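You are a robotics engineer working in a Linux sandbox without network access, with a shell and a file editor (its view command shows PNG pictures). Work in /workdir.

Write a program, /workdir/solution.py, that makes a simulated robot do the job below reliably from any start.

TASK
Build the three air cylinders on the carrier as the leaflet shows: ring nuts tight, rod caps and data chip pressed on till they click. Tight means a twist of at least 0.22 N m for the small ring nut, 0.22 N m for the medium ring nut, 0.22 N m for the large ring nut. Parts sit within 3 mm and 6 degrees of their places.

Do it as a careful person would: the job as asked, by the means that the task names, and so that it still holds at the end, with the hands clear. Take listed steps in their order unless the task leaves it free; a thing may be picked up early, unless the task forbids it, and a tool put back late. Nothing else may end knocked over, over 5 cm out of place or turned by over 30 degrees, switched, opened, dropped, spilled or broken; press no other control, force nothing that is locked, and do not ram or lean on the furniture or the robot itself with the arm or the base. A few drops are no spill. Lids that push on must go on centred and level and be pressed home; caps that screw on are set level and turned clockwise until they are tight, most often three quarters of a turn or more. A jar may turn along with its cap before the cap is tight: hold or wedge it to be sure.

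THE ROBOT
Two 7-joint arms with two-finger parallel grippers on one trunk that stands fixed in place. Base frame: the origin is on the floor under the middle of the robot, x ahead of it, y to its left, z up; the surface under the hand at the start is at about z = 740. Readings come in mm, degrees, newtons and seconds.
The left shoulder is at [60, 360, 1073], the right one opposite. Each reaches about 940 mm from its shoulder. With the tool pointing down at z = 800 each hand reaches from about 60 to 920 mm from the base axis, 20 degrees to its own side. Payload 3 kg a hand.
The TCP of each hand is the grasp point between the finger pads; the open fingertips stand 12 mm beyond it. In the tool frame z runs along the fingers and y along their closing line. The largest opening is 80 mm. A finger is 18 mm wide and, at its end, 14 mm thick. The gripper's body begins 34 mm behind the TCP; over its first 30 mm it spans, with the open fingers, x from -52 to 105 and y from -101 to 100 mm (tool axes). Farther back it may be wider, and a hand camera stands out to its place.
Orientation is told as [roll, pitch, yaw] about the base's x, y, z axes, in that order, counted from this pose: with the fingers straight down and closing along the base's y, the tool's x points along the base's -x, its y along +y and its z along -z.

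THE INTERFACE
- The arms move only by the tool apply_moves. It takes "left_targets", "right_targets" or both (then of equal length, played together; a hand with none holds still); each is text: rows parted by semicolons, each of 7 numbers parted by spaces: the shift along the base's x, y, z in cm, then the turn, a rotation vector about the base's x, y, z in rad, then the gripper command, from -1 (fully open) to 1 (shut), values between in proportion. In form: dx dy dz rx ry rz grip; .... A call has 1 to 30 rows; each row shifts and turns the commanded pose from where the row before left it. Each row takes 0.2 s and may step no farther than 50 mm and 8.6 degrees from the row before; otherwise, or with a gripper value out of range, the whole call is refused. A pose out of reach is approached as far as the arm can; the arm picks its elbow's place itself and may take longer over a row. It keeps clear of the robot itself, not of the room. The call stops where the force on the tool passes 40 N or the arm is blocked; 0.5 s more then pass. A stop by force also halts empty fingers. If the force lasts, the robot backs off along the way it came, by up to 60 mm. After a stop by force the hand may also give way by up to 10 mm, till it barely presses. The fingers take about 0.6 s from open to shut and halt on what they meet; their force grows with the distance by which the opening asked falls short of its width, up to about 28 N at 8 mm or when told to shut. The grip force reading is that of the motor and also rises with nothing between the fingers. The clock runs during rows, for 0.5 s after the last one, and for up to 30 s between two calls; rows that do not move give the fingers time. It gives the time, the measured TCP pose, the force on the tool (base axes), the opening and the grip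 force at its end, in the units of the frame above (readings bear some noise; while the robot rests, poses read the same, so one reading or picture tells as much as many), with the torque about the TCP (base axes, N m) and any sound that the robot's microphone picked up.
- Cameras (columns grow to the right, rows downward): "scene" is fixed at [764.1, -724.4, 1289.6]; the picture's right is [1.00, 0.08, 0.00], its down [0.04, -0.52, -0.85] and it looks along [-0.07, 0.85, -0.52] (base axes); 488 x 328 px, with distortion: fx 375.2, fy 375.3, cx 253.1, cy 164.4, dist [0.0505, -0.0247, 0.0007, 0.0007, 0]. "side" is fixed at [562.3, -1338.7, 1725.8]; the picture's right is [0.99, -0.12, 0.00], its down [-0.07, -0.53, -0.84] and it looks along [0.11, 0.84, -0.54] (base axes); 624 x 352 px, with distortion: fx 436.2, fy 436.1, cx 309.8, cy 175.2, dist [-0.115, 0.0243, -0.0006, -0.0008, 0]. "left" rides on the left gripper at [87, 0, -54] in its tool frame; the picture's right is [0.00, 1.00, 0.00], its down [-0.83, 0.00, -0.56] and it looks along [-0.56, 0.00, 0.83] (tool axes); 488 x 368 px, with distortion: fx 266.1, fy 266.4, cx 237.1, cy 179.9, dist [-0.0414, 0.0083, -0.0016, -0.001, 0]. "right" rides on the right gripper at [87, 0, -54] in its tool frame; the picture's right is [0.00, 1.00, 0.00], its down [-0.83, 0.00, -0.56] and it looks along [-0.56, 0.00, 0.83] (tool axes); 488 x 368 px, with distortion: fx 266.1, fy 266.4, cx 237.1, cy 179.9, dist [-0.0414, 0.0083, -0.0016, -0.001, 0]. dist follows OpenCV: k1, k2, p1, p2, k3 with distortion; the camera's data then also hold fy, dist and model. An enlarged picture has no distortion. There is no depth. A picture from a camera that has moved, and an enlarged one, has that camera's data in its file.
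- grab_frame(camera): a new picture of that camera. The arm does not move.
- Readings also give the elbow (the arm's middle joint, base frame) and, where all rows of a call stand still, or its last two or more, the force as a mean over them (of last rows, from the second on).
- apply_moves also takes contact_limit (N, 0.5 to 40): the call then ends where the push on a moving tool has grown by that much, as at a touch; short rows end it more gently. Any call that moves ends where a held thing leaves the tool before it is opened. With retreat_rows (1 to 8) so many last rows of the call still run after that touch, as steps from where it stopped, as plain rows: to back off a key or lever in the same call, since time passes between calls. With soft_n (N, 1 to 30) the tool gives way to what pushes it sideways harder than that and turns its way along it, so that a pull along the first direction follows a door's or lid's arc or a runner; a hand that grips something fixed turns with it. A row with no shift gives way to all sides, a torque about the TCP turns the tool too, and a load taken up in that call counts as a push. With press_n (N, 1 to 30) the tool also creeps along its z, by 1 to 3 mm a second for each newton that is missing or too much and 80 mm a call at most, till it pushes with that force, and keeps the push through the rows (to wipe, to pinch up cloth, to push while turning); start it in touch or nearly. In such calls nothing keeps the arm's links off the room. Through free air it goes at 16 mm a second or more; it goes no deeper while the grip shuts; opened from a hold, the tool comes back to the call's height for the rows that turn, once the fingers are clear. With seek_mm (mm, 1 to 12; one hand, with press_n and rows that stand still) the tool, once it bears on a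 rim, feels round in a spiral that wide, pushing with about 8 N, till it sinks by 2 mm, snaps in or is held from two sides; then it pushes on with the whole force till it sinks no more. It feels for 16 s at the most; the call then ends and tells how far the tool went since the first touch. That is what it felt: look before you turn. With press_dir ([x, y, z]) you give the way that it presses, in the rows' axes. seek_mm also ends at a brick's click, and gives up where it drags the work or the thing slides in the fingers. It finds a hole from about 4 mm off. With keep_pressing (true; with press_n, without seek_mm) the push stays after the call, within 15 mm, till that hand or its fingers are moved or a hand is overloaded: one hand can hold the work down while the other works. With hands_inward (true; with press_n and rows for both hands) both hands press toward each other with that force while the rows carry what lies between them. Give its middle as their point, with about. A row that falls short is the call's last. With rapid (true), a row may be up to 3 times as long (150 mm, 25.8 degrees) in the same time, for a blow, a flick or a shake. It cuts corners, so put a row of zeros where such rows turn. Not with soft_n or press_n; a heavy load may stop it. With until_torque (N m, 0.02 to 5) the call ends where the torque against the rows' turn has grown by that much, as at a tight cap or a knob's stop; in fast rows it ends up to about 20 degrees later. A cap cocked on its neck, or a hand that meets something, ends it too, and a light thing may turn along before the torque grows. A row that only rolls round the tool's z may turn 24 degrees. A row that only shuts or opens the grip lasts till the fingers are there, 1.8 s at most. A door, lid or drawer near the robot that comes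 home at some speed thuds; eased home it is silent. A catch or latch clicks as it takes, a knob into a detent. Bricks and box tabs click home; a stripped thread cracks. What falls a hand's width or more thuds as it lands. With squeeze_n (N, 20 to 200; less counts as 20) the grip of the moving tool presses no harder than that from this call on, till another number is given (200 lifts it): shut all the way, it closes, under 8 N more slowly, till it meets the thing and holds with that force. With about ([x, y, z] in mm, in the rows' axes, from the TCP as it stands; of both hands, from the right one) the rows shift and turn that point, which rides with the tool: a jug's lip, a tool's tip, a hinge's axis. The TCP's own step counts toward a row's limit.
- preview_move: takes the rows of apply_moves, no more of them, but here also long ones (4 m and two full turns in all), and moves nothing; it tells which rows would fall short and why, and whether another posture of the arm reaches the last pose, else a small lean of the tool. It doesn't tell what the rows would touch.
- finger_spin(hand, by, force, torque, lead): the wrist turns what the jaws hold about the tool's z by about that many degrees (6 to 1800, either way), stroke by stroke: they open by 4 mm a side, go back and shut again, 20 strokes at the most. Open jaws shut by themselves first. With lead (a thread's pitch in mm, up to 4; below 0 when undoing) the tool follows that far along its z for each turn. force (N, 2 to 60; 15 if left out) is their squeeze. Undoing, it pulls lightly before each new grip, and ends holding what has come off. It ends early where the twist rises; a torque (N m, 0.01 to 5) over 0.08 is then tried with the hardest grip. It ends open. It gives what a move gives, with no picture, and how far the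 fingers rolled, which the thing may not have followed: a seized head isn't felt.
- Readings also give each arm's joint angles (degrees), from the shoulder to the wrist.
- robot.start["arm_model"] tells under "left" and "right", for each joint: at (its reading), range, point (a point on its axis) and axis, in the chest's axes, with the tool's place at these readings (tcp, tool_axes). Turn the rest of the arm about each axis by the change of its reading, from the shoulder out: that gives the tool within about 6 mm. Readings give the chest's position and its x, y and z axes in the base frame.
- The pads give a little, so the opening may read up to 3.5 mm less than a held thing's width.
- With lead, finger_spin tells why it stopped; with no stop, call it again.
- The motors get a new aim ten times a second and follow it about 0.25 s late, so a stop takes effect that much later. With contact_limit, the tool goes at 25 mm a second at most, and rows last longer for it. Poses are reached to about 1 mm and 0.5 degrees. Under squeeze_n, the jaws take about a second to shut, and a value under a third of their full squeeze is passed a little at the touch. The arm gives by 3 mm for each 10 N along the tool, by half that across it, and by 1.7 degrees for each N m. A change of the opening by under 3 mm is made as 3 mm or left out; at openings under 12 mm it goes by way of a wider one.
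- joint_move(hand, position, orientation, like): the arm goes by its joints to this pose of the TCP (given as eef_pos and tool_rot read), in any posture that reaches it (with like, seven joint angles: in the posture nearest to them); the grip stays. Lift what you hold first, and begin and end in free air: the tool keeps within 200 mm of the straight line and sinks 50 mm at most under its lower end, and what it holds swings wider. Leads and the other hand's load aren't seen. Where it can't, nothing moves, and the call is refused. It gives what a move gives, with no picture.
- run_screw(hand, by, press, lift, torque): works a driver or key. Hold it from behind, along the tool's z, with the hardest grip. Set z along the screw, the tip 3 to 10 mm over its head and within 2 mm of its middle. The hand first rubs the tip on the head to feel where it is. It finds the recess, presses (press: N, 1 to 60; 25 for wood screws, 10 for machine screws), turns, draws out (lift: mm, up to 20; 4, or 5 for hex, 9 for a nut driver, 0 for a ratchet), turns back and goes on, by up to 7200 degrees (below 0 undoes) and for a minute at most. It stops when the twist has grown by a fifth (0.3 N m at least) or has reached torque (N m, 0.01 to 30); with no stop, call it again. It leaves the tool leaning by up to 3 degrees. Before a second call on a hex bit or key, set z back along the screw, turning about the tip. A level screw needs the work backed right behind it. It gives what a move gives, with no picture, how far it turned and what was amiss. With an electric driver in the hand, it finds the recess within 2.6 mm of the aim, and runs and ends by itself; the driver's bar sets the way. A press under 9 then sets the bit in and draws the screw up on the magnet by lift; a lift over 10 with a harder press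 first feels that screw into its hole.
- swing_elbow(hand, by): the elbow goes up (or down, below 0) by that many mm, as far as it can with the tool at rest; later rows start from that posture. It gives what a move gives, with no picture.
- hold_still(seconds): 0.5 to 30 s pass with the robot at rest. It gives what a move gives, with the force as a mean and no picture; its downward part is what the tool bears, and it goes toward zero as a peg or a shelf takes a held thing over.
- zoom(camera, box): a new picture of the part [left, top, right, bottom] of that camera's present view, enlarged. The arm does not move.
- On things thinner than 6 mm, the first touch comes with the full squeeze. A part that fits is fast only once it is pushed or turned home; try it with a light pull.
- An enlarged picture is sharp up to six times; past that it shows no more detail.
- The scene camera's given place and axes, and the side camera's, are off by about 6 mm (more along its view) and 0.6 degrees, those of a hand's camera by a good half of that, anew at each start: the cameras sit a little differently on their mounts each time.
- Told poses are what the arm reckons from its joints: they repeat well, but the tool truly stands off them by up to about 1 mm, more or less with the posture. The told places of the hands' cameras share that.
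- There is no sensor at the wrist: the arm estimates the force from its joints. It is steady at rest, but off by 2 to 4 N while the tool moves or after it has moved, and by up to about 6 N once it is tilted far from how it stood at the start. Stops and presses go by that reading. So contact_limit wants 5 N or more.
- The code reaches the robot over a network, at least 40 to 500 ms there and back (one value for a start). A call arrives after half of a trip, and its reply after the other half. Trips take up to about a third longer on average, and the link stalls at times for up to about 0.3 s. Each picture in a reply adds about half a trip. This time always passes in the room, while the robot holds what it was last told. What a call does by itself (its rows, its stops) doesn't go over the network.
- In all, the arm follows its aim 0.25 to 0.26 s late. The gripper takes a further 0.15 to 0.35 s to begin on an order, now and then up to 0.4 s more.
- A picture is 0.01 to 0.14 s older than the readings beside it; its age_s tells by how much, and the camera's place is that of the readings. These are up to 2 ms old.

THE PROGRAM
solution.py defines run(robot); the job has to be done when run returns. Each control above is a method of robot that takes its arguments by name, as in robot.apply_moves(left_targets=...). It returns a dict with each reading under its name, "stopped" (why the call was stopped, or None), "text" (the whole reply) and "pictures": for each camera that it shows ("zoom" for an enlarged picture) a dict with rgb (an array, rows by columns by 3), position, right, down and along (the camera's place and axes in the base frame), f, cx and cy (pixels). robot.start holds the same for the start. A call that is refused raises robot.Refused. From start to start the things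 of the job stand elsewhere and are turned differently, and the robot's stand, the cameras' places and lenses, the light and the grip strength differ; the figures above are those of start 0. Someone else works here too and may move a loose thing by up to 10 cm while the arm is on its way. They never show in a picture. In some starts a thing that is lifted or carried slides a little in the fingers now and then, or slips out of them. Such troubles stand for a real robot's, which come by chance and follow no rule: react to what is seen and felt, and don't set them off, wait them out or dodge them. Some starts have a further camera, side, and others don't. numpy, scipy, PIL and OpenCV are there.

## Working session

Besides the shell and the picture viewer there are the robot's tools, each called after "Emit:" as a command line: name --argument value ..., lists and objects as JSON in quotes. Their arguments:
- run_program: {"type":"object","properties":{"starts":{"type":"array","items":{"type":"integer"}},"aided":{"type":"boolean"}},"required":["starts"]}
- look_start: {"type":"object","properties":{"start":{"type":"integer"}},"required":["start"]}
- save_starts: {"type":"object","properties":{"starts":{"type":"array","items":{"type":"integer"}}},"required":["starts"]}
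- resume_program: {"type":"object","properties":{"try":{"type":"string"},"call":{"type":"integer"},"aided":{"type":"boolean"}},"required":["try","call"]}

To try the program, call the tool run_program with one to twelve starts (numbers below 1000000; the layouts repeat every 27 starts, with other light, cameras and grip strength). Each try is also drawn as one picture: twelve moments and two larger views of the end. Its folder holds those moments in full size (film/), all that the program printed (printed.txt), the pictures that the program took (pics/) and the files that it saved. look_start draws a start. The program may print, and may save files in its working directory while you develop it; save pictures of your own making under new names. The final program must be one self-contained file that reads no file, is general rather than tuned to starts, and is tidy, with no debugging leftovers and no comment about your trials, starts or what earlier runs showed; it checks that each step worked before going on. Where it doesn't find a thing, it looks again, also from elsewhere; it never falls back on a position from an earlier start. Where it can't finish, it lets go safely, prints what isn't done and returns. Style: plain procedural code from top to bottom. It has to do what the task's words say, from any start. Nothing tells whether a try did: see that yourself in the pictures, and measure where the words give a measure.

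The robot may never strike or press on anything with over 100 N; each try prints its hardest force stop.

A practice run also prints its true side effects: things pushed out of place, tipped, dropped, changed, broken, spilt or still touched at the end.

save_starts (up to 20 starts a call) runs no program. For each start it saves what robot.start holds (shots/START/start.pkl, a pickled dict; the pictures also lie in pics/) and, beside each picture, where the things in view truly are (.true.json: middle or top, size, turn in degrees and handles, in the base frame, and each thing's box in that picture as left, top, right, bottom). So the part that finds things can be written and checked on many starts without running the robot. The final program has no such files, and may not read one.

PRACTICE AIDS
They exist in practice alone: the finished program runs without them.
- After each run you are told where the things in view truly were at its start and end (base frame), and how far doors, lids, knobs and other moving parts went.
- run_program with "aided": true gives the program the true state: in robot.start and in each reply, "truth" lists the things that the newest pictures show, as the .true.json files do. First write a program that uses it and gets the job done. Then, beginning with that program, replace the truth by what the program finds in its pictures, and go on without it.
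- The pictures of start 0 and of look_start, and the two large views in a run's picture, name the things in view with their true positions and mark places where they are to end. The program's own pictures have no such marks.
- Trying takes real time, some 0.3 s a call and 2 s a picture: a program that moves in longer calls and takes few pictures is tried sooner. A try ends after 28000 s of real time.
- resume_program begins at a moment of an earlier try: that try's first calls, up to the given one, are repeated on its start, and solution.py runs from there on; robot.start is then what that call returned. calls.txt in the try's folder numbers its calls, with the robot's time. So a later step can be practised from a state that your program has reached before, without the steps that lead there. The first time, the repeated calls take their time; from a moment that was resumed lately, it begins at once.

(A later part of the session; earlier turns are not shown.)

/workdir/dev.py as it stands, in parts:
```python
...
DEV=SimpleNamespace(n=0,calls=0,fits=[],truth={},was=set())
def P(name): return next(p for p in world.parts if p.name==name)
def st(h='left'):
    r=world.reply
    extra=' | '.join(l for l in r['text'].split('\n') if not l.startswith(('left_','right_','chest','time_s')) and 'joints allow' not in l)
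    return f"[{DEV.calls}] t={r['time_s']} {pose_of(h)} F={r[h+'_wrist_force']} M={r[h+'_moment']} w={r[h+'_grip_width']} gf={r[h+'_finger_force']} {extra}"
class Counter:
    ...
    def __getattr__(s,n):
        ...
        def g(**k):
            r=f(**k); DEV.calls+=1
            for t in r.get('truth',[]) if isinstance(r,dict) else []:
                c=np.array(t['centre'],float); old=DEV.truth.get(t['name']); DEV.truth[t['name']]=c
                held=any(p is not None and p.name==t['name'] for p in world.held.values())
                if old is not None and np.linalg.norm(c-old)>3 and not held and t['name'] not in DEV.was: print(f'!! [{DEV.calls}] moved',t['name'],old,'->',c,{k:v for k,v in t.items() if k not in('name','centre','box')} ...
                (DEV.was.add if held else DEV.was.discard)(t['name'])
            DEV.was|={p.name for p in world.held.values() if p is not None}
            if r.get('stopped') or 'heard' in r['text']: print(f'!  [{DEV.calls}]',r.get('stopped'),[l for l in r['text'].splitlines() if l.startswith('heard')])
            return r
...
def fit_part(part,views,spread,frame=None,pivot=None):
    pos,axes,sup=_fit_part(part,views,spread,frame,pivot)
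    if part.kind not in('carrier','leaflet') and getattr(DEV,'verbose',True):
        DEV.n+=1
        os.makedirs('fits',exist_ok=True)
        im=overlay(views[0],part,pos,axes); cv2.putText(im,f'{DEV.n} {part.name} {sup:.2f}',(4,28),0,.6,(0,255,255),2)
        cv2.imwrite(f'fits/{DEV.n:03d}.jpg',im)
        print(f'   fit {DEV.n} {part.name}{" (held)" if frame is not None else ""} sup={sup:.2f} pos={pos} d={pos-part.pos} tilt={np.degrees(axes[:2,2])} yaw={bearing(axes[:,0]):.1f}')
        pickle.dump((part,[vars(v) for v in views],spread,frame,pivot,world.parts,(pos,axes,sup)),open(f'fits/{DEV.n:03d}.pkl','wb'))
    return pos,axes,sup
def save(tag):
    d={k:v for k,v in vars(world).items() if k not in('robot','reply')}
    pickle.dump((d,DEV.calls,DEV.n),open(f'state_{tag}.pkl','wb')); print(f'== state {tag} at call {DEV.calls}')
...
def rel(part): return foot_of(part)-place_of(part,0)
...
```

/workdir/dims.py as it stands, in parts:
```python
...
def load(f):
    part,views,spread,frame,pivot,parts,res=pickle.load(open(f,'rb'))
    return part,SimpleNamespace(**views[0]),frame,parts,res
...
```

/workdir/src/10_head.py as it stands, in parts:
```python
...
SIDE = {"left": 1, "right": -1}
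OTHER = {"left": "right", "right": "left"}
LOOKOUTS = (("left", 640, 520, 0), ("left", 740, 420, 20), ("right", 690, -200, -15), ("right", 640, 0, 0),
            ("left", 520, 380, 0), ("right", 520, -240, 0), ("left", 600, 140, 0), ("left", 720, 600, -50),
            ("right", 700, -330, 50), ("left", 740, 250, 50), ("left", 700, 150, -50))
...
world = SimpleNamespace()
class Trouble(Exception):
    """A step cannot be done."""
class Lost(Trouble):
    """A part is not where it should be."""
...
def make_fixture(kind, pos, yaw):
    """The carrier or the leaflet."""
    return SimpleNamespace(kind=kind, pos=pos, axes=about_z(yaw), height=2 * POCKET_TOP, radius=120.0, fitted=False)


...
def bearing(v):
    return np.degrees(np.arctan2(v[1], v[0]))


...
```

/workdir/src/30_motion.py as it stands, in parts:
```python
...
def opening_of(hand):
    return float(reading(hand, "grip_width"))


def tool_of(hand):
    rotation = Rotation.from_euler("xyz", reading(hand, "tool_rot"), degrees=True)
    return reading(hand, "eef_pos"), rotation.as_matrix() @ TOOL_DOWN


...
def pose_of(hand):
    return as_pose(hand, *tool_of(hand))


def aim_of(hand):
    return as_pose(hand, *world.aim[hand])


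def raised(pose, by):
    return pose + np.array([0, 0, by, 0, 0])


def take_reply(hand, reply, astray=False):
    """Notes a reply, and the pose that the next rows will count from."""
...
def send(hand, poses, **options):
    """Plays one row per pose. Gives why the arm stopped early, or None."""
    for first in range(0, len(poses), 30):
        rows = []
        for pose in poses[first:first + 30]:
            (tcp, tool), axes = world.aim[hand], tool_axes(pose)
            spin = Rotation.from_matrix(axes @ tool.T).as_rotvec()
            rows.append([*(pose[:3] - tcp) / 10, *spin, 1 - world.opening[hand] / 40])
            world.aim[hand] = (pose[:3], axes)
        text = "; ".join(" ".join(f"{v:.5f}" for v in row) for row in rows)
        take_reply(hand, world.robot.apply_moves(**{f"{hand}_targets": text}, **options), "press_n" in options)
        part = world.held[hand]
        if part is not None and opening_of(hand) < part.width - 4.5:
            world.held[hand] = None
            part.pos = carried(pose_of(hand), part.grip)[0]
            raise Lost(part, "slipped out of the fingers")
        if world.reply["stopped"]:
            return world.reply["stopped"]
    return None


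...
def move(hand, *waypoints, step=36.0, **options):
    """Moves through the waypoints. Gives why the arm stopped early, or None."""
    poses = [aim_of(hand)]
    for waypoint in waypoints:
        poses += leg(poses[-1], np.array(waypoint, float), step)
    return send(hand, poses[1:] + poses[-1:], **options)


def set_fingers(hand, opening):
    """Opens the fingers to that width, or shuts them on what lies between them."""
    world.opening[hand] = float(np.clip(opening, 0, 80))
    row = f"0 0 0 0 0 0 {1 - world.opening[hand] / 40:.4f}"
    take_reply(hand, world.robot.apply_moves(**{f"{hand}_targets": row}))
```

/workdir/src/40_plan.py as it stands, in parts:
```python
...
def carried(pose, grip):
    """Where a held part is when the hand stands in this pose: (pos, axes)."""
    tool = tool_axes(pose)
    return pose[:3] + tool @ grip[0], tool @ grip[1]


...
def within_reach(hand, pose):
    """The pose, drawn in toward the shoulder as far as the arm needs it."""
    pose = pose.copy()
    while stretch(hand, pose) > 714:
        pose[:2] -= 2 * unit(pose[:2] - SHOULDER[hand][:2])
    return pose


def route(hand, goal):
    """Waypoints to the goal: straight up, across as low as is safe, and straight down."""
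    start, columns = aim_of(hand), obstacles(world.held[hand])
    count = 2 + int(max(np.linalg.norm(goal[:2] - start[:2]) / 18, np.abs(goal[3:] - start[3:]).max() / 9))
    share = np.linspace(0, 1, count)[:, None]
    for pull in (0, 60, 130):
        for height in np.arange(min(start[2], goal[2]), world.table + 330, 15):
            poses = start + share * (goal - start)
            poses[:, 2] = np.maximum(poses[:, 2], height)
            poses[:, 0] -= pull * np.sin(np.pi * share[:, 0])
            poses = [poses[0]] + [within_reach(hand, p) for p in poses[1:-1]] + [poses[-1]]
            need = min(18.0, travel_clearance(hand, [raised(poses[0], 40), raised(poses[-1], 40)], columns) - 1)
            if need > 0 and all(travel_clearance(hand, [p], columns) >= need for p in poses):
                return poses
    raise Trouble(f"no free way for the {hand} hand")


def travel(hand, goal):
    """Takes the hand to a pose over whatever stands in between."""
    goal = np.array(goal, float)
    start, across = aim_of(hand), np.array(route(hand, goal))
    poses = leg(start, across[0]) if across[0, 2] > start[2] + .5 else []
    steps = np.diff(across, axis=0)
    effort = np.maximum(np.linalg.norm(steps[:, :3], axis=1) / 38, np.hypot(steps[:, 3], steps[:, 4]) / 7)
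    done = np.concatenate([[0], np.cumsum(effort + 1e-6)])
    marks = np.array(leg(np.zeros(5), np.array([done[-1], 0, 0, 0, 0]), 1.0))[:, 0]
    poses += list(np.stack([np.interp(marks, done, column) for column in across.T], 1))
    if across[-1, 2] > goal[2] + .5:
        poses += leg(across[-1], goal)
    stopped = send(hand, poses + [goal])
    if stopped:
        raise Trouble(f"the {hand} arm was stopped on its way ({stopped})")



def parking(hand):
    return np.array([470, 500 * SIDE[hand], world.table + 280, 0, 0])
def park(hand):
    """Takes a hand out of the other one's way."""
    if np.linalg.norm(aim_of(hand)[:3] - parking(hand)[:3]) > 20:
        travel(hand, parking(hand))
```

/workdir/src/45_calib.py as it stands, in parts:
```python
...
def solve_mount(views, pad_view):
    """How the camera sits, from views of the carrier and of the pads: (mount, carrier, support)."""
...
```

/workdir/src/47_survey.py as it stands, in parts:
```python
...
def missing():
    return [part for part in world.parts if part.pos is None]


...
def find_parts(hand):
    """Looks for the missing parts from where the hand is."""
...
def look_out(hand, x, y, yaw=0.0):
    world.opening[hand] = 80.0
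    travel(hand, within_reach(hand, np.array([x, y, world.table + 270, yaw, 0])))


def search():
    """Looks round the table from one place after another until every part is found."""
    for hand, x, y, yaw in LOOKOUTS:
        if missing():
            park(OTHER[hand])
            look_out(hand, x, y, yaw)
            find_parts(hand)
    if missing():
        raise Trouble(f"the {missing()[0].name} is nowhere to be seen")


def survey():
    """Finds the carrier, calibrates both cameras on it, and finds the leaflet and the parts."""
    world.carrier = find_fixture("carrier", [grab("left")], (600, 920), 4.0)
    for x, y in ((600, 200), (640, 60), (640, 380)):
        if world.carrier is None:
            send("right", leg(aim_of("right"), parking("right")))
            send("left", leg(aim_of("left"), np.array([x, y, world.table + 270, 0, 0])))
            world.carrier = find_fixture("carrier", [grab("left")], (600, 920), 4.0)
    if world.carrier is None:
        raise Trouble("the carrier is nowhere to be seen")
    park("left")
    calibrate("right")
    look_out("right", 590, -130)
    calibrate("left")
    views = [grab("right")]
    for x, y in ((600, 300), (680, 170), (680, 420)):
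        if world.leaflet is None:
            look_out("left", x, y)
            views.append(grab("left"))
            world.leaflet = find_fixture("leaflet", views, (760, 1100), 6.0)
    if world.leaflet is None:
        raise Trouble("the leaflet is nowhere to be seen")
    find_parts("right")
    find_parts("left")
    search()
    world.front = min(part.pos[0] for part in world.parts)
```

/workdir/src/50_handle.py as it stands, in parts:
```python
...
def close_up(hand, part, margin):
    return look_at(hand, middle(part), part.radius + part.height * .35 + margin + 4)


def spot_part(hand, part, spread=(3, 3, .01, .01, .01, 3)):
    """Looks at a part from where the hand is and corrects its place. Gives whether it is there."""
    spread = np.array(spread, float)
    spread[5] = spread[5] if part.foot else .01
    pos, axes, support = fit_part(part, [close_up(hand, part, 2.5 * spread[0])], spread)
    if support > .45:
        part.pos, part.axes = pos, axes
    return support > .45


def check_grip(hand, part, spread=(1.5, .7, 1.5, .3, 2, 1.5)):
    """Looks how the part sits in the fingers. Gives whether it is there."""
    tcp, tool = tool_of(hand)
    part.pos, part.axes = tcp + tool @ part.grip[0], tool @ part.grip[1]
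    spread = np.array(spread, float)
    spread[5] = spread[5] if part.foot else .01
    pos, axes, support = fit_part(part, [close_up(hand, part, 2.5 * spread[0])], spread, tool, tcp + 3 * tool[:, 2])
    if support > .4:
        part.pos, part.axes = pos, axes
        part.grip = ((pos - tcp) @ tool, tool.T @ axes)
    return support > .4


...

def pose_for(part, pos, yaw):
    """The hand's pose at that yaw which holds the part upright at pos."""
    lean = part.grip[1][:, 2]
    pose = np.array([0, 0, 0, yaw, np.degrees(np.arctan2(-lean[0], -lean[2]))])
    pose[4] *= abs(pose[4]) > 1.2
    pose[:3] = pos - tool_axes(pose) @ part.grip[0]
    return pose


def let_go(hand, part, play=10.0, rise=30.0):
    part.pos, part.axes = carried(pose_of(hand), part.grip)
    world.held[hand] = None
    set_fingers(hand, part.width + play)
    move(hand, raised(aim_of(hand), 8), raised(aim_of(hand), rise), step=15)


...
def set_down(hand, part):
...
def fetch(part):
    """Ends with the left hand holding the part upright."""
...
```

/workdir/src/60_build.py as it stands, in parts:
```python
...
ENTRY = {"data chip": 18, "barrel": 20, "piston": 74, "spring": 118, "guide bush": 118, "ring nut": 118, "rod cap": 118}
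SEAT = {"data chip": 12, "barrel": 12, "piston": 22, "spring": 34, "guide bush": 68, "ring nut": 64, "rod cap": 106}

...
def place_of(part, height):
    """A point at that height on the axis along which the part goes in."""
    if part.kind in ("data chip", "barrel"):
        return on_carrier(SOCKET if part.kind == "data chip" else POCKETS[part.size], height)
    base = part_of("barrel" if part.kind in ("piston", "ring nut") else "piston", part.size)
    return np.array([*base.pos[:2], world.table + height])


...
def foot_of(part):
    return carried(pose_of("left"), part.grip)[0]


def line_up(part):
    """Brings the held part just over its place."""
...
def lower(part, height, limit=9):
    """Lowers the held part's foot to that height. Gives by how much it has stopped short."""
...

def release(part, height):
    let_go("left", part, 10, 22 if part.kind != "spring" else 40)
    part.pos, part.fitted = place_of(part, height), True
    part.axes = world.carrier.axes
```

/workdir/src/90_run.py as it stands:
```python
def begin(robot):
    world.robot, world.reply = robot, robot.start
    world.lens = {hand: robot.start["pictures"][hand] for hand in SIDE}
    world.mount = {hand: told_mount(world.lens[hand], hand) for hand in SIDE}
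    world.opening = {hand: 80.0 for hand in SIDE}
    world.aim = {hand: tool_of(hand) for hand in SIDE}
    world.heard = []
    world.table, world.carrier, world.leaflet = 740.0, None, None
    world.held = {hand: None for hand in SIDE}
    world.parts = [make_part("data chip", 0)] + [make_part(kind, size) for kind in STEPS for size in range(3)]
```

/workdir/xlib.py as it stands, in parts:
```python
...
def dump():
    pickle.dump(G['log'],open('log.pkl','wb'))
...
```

View /workdir/tmp/m.jpg

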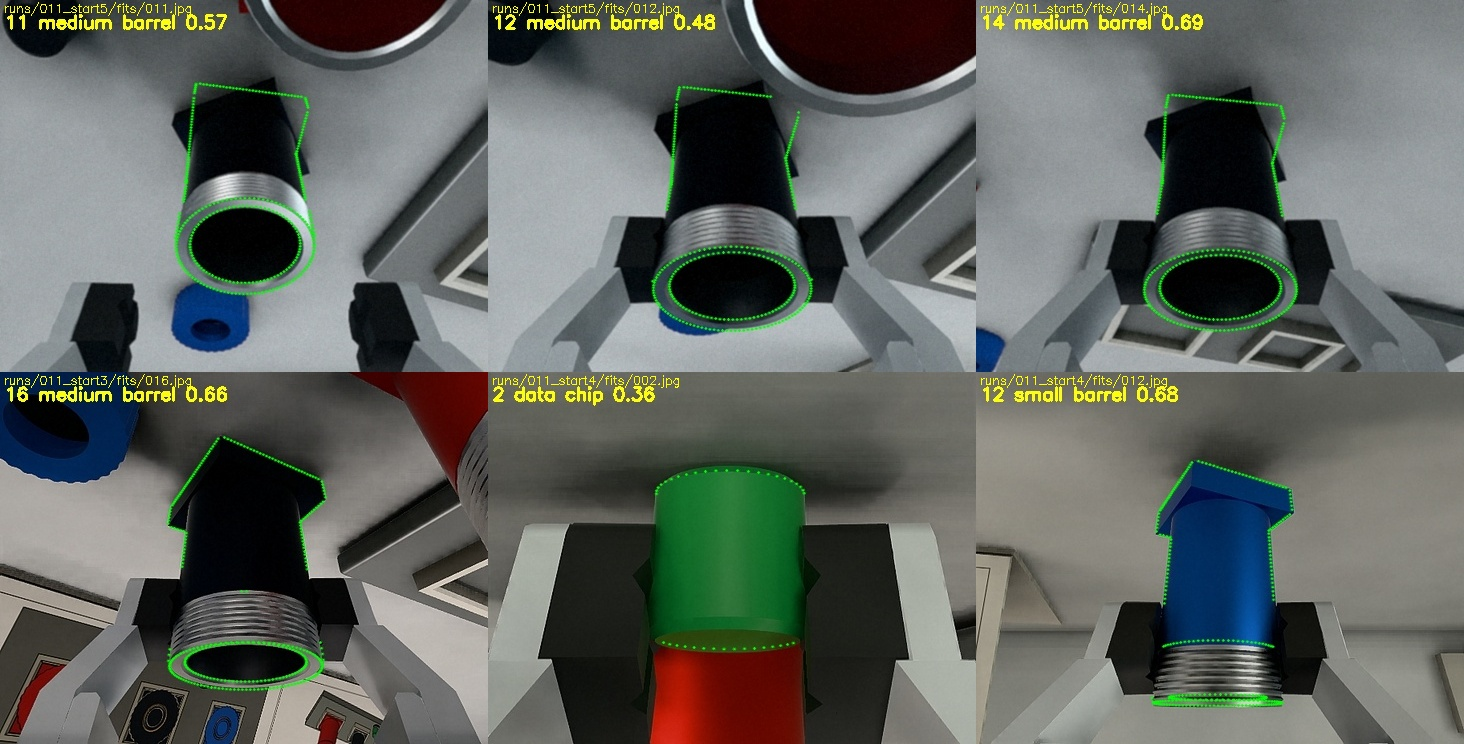

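```bash
cd /workdir; python3 - <<'E'
import re
def sub(f,a,b):
    s=open(f).read(); assert s.count(a)==1,(f,a,s.count(a)); open(f,'w').write(s.replace(a,b))
sub('src/50_handle.py','spread=(3, 3, .01, .01, .01, 3)','spread=(3, 3, .01, .01, .01, 23)')
sub('src/40_plan.py','''        for height in np.arange(min(start[2], goal[2]), world.table + 330, 15):''','''        for height in np.arange(lowest, world.table + 330, 15):''')
sub('src/40_plan.py','''    share = np.linspace(0, 1, count)[:, None]
''','''    share = np.linspace(0, 1, count)[:, None]
    lowest = goal[2] if world.held[hand] is None else min(start[2], goal[2])
''')
sub('src/40_plan.py','''({stopped})")



def parking''','''({stopped})")


def parking''')
sub('src/30_motion.py','opening_of(hand) < part.width - 4.5','opening_of(hand) < .55 * part.width')
sub('src/30_motion.py','''            part.pos = carried(pose_of(hand), part.grip)[0]
            raise Lost''','''            part.pos, part.axes = carried(pose_of(hand), part.grip)
            raise Lost''')
s=open('src/50_handle.py').read()
a=s.index('def check_grip'); b=s.index('def pose_for')
s=s[:a]+'''def check_grip(hand, part):
    """Looks how the part sits in the fingers."""
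    tcp, tool = tool_of(hand)
    part.pos, part.axes = tcp + tool @ part.grip[0], tool @ part.grip[1]
    view, best = close_up(hand, part, 8), (None, None, 0.0)
    for spread in ((1.5, .7, 1.5, .3, 2, 1.5), (3, .7, 5, .3, 7, 3)):
        spread = (*spread[:5], spread[5] if part.foot else .01)
        fit = fit_part(part, [view], spread, tool, tcp + 3 * tool[:, 2])
        best = fit if fit[2] > best[2] + .05 else best
        if best[2] > .75:
            break
    if best[2] > .4:
        part.pos, part.axes = best[:2]
        part.grip = ((part.pos - tcp) @ tool, tool.T @ part.axes)
    return best[2] > .4


def pick(hand, part, pose, opening):
    """Takes the part with the planned grasp."""
    world.opening[hand] = opening
    above = max(25.0, part.pos[2] + part.height + 28 - pose[2])
    travel(hand, raised(pose, above))
    planned = part.pos.copy()
    if not spot_part(hand, part):
        raise Lost(part, "is not where it was")
    pose = pose + np.array([*(part.pos - planned), 0, 0])
    blocked = move(hand, raised(pose, above - 5), pose, step=5, contact_limit=10)
    if not blocked or pose_of(hand)[2] < pose[2] + 1.5:
        set_fingers(hand, 0)
    if world.opening[hand] or not part.width - 5 < opening_of(hand) < part.width + 3:
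        set_fingers(hand, opening)
        move(hand, raised(pose, above), step=15)
        raise Lost(part, "did not come between the fingers")
    spot_part(hand, part, (.8, .8, .01, .01, .01, 1.5))
    tcp, tool = tool_of(hand)
    part.grip = ((part.pos - tcp) @ tool, tool.T @ part.axes)
    world.held[hand] = part
    move(hand, raised(aim_of(hand), 15), step=8)
    check_grip(hand, part)


'''+s[b:]
open('src/50_handle.py','w').write(s)

s=open('src/47_survey.py').read()
a=s.index('def search'); b=s.index('def survey')
s=s[:a]+'''def search(lookouts=LOOKOUTS):
    """Looks round the table from one place after another until every part is found."""
    for hand, x, y, yaw in lookouts:
        if missing():
            park(OTHER[hand])
            look_out(hand, x, y, yaw)
            find_parts(hand)
    if missing():
        raise Trouble(f"the {missing()[0].name} is nowhere to be seen")


def find_again(part):
    """Looks for a lost part, first round the place where it was last."""
    x, y, _ = part.pos
    part.pos, part.axes, part.fitted = None, np.eye(3), False
    hand = "left" if y > -20 else "right"
    for lifted in SIDE:
        pose = aim_of(lifted)
        if pose[2] < world.table + 150:
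            move(lifted, within_reach(lifted, raised(pose, world.table + 150 - pose[2])))
    near = [(hand, max(x - back, 470), y + aside, yaw) for back, aside, yaw in ((100, 0, 0), (60, 80, -40), (60, -80, 40))]
    search(near + list(LOOKOUTS))


'''+s[b:]
open('src/47_survey.py','w').write(s)

s=open('src/60_build.py').read()
s=s.replace('"ring nut": 64, "rod cap": 106}','"ring nut": 65, "rod cap": 109}\nTHREAD_START, THREAD_PITCH = 69.6, 1.5\nTWISTS = (.34, .34, .34, .3, .3, .26, .26)')
s=s[:s.index('def release')]+'''def insert(part, height, short_by):
    """Lowers the held part to that height; where it sticks, lifts it, looks and aims anew."""
    for attempt in range(4):
        line_up(part)
        if lower(part, height) < short_by:
            return
        if attempt:
            send("left", [aim_of("left")] * 4, press_n=9, seek_mm=4)
            if lower(part, height) < short_by:
                return
        move("left", raised(aim_of("left"), world.table + ENTRY[part.kind] + 12 - foot_of(part)[2]), step=8)
    raise Trouble(f"the {part.name} does not go in")


def clicked():
    return any("snap" in sound or "click" in sound for sound in world.heard)


def press_home(part):
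    """Presses the held part on, harder each time, until it clicks."""
    for force in (15, 22, 30):
        if not clicked():
            send("left", [aim_of("left")] * 8, press_n=force)
    if not clicked():
        raise Trouble(f"the {part.name} does not click on")


def settle(part, height):
    part.pos, part.axes, part.fitted = place_of(part, height), world.carrier.axes, True


def height_of(part):
    """Looks at a part on its axis. Gives its foot's height, or None if it is not seen there."""
    pos, axes, support = fit_part(part, [close_up("left", part, 6)], (.5, .5, 2, .01, .01, .01))
    return pos[2] - world.table if support > .45 else None


def spin(by, torque):
    """Turns the nut; the hand sinks along, but stays clear of the rods. Gives whether it met the twist."""
    lead = np.clip((pose_of("left")[2] - world.table - 86.5) / 3, .5, THREAD_PITCH)
    reply = world.robot.finger_spin(hand="left", by=by, force=15, torque=torque, lead=float(lead * np.sign(by)))
    take_reply("left", reply, True)
    world.opening["left"] = opening_of("left")
    return "twist" in (reply["stopped"] or "")


def tighten(part):
    """Screws the nut down until it lies on its seat and a further go finds it tight at once."""
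    seat, height = SEAT[part.kind], THREAD_START
    world.held["left"] = None
    for twist in TWISTS:
        turns = (height - seat) / THREAD_PITCH if height > seat + 1.5 else 0
        tight = spin(min(round(360 * turns) + 150, 1500), twist)
        rolled = world.reply["fingers rolled"]
        settle(part, seat + 1 if tight else height - 1)
        height = height_of(part)
        if height is None:
            raise Lost(part, "is not on its thread")
        if tight and height > seat + 2.5:
            spin(-360, 2 * twist)
            world.held["left"] = None
        elif tight and not turns and rolled < 40:
            return
    raise Trouble(f"the {part.name} does not get tight")


def check_fitted(part):
    """Looks whether a released part sits in its place, if need be from other sides."""
    seat, first = SEAT[part.kind], aim_of("left")
    for swing in (0, 40, -40):
        if swing:
            travel("left", np.array([*first[:2], world.table + 150, swing, 0]))
        settle(part, seat)
        height = height_of(part)
        if height is not None and abs(height - seat) < 2.5:
            spot_part("left", part, (.8, .8, .01, .01, .01, .01))
            return
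    raise Lost(part, "does not sit in its place")


def check_dropped(part, held_at):
    """Looks that a released spring has left the fingers and sunk into its barrel."""
    for height in (held_at, foot_of(part)[2] - world.table):
        settle(part, height)
        if height_of(part) is not None:
            raise Lost(part, "has not sunk into its barrel")
    settle(part, SEAT[part.kind])


def fit_in(part):
    """Takes a part from the table and fits it."""
    fetch(part)
    world.heard = []
    if part.kind == "spring":
        insert(part, 56, 2.5)
        let_go("left", part, 10, 40)
        check_dropped(part, 56)
        return
    if part.kind == "ring nut":
        insert(part, THREAD_START - 2, 4.5)
        tighten(part)
    elif part.kind in ("data chip", "rod cap"):
        insert(part, SEAT[part.kind] - 1, 5.5)
        press_home(part)
    else:
        insert(part, SEAT[part.kind] - .8, 2.8)
    let_go("left", part, 10, 22)
    check_fitted(part)


'''
open('src/60_build.py','w').write(s)
open('src/90_run.py','w').write('''# ---------------------------------------------------------------- the whole job

'''+open('src/90_run.py').read()+'''def build(part):
    """Fits one part, and finds it again if it gets lost on the way."""
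    for _ in range(6):
        try:
            return fit_in(part)
        except Lost as lost:
            print(f"{lost}; looking for it")
            find_again(lost.part)
    raise Trouble(f"the {part.name} got lost too often")


def withdraw():
    """Puts down whatever is held and takes both hands away from the work."""
    for hand in SIDE:
        try:
            if world.held[hand] is not None:
                set_down(hand, world.held[hand])
            if world.carrier is not None:
                park(hand)
        except (Trouble, world.robot.Refused) as trouble:
            print(f"the {hand} hand could not withdraw: {trouble}")


def run(robot):
    begin(robot)
    done = 0
    try:
        survey()
        for part in world.parts:
            build(part)
            done += 1
    except (Trouble, robot.Refused) as trouble:
        print(f"stopped: {trouble}")
    withdraw()
    if done < len(world.parts):
        print("not done: " + ", ".join(part.name for part in world.parts[done:]))
    else:
        print("the three cylinders are built")
''')
E
cat > xd.py <<'E'
# ---- logging wrappers (development only)
def _wrap(name,after):
    f=globals()[name]
    def g(*a,**k):
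        r=f(*a,**k); after(r,*a,**k); return r
    globals()[name]=g
def _surveyed(r):
    DEV.verbose=True
    print('survey',world.reply['time_s'],round(time.process_time()),world.carrier.pos,world.leaflet.pos,round(bearing(world.leaflet.axes[:,0])))
    for t in world.robot.start.get('truth',[]):
        d=P(t['name']).pos[:2]-t['centre'][:2]
        if np.linalg.norm(d)>3: print('  off',t['name'],d)
    save('survey')
_wrap('survey',_surveyed)
_wrap('line_up',lambda r,part:print('LINED',part.name,rel(part),part.grip[0],st()))
_wrap('lower',lambda r,part,h:print('LOW',round(r,1),rel(part),st()))
_wrap('press_home',lambda r,part:print('PRESSED',rel(part),st()))
_wrap('spin',lambda r,*a:print('SPIN',a,st()))
_wrap('pick',lambda r,hand,part,*a:print('PICKED',hand,part.name,part.grip[0],st(hand)))
_wrap('set_down',lambda r,hand,part:print('SET',hand,part.name,part.pos))
_wrap('build',lambda r,part:save(part.name.replace(' ','_')))
_find_again=find_again
def find_again(part):
    print('!!! LOST',part.name,part.pos,st(),st('right')); save(f'lost{DEV.calls}')
    for t in world.robot.grab_frame(camera='scene').get('truth',[]):
        if t['name']==part.name or t.get('tilt'): print('   T',t)
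    _find_again(part); print('FOUND',part.pos)
_run=run
def run(robot):
    DEV.verbose=False
    out=sys.stdout; sys.stdout=open('log.txt','w',buffering=1)
    try: _run(Counter(robot))
    finally:
        sys.stdout=out
        L=open('log.txt').read().splitlines()
        for l in [l for l in L if l.startswith(('!!','stopped','not done','the '))][-8:]: print(l[:170])
        print('cpu',round(time.process_time()))
E
sed -i 's/^def save(tag):/def save(tag):/' dev.py
python3 - <<'E'
s=open('/workdir/dev.py').read()
s=s.replace("""    return f"[{DEV.calls}] t=""","""    extra=extra.replace('the force on the tool changed by as much as was asked; the commanded pose now lies on the row\\'s line, as far along as the tool got','touch')
    return f"[{DEV.calls}] t=""")
s=s.replace("print(f'!  [{DEV.calls}]',r.get('stopped'),","print(f'!  [{DEV.calls}]',str(r.get('stopped'))[:110],")
s=s.replace("pickle.dump((part,[vars(v) for v in views]","if sup<.72: pickle.dump((part,[vars(v) for v in views]")
open('/workdir/dev.py','w').write(s)
E
./mk.sh dev.py xd.py; python3 - <<'E'
import resource,time
exec(open('/workdir/off.py').read())
world.parts=[]
for s in range(4):
  for h in SIDE:
    V,pv,m=pickle.load(open(f'runs/010_start{s}/cal_{h}.pkl','rb'))
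    V=[SimpleNamespace(**v) for v in V]; pv=SimpleNamespace(**pv)
    world.mount={h:m}; world.carrier=make_fixture("carrier",np.array([765.,160,740]),0)
    t=time.time(); mount,c,sup=solve_mount(V,pv)
    print(s,h,c.pos,round(sup,2),round(time.time()-t,1),resource.getrusage(0).ru_maxrss//1000)
E
df -h /workdir | tail -1; du -sh runs
```

```text
1465 solution.py
0 left [765.92 160.47 740.15] 1.0 1.3 152
0 right [765.83 159.77 740.1 ] 0.96 0.7 152
1 left [765.91 160.18 739.95] 0.99 1.3 152
1 right [766.14 159.34 740.07] 1.0 0.6 152
2 left [765.86 160.04 739.89] 1.0 1.3 152
2 right [765.64 159.6  739.95] 0.98 0.7 152
3 left [765.78 160.24 740.02] 0.99 1.2 152
3 right [765.69 159.55 739.47] 0.99 0.7 152
/dev/vda        252G  2.1G   80G   3% /
619M	runs
```

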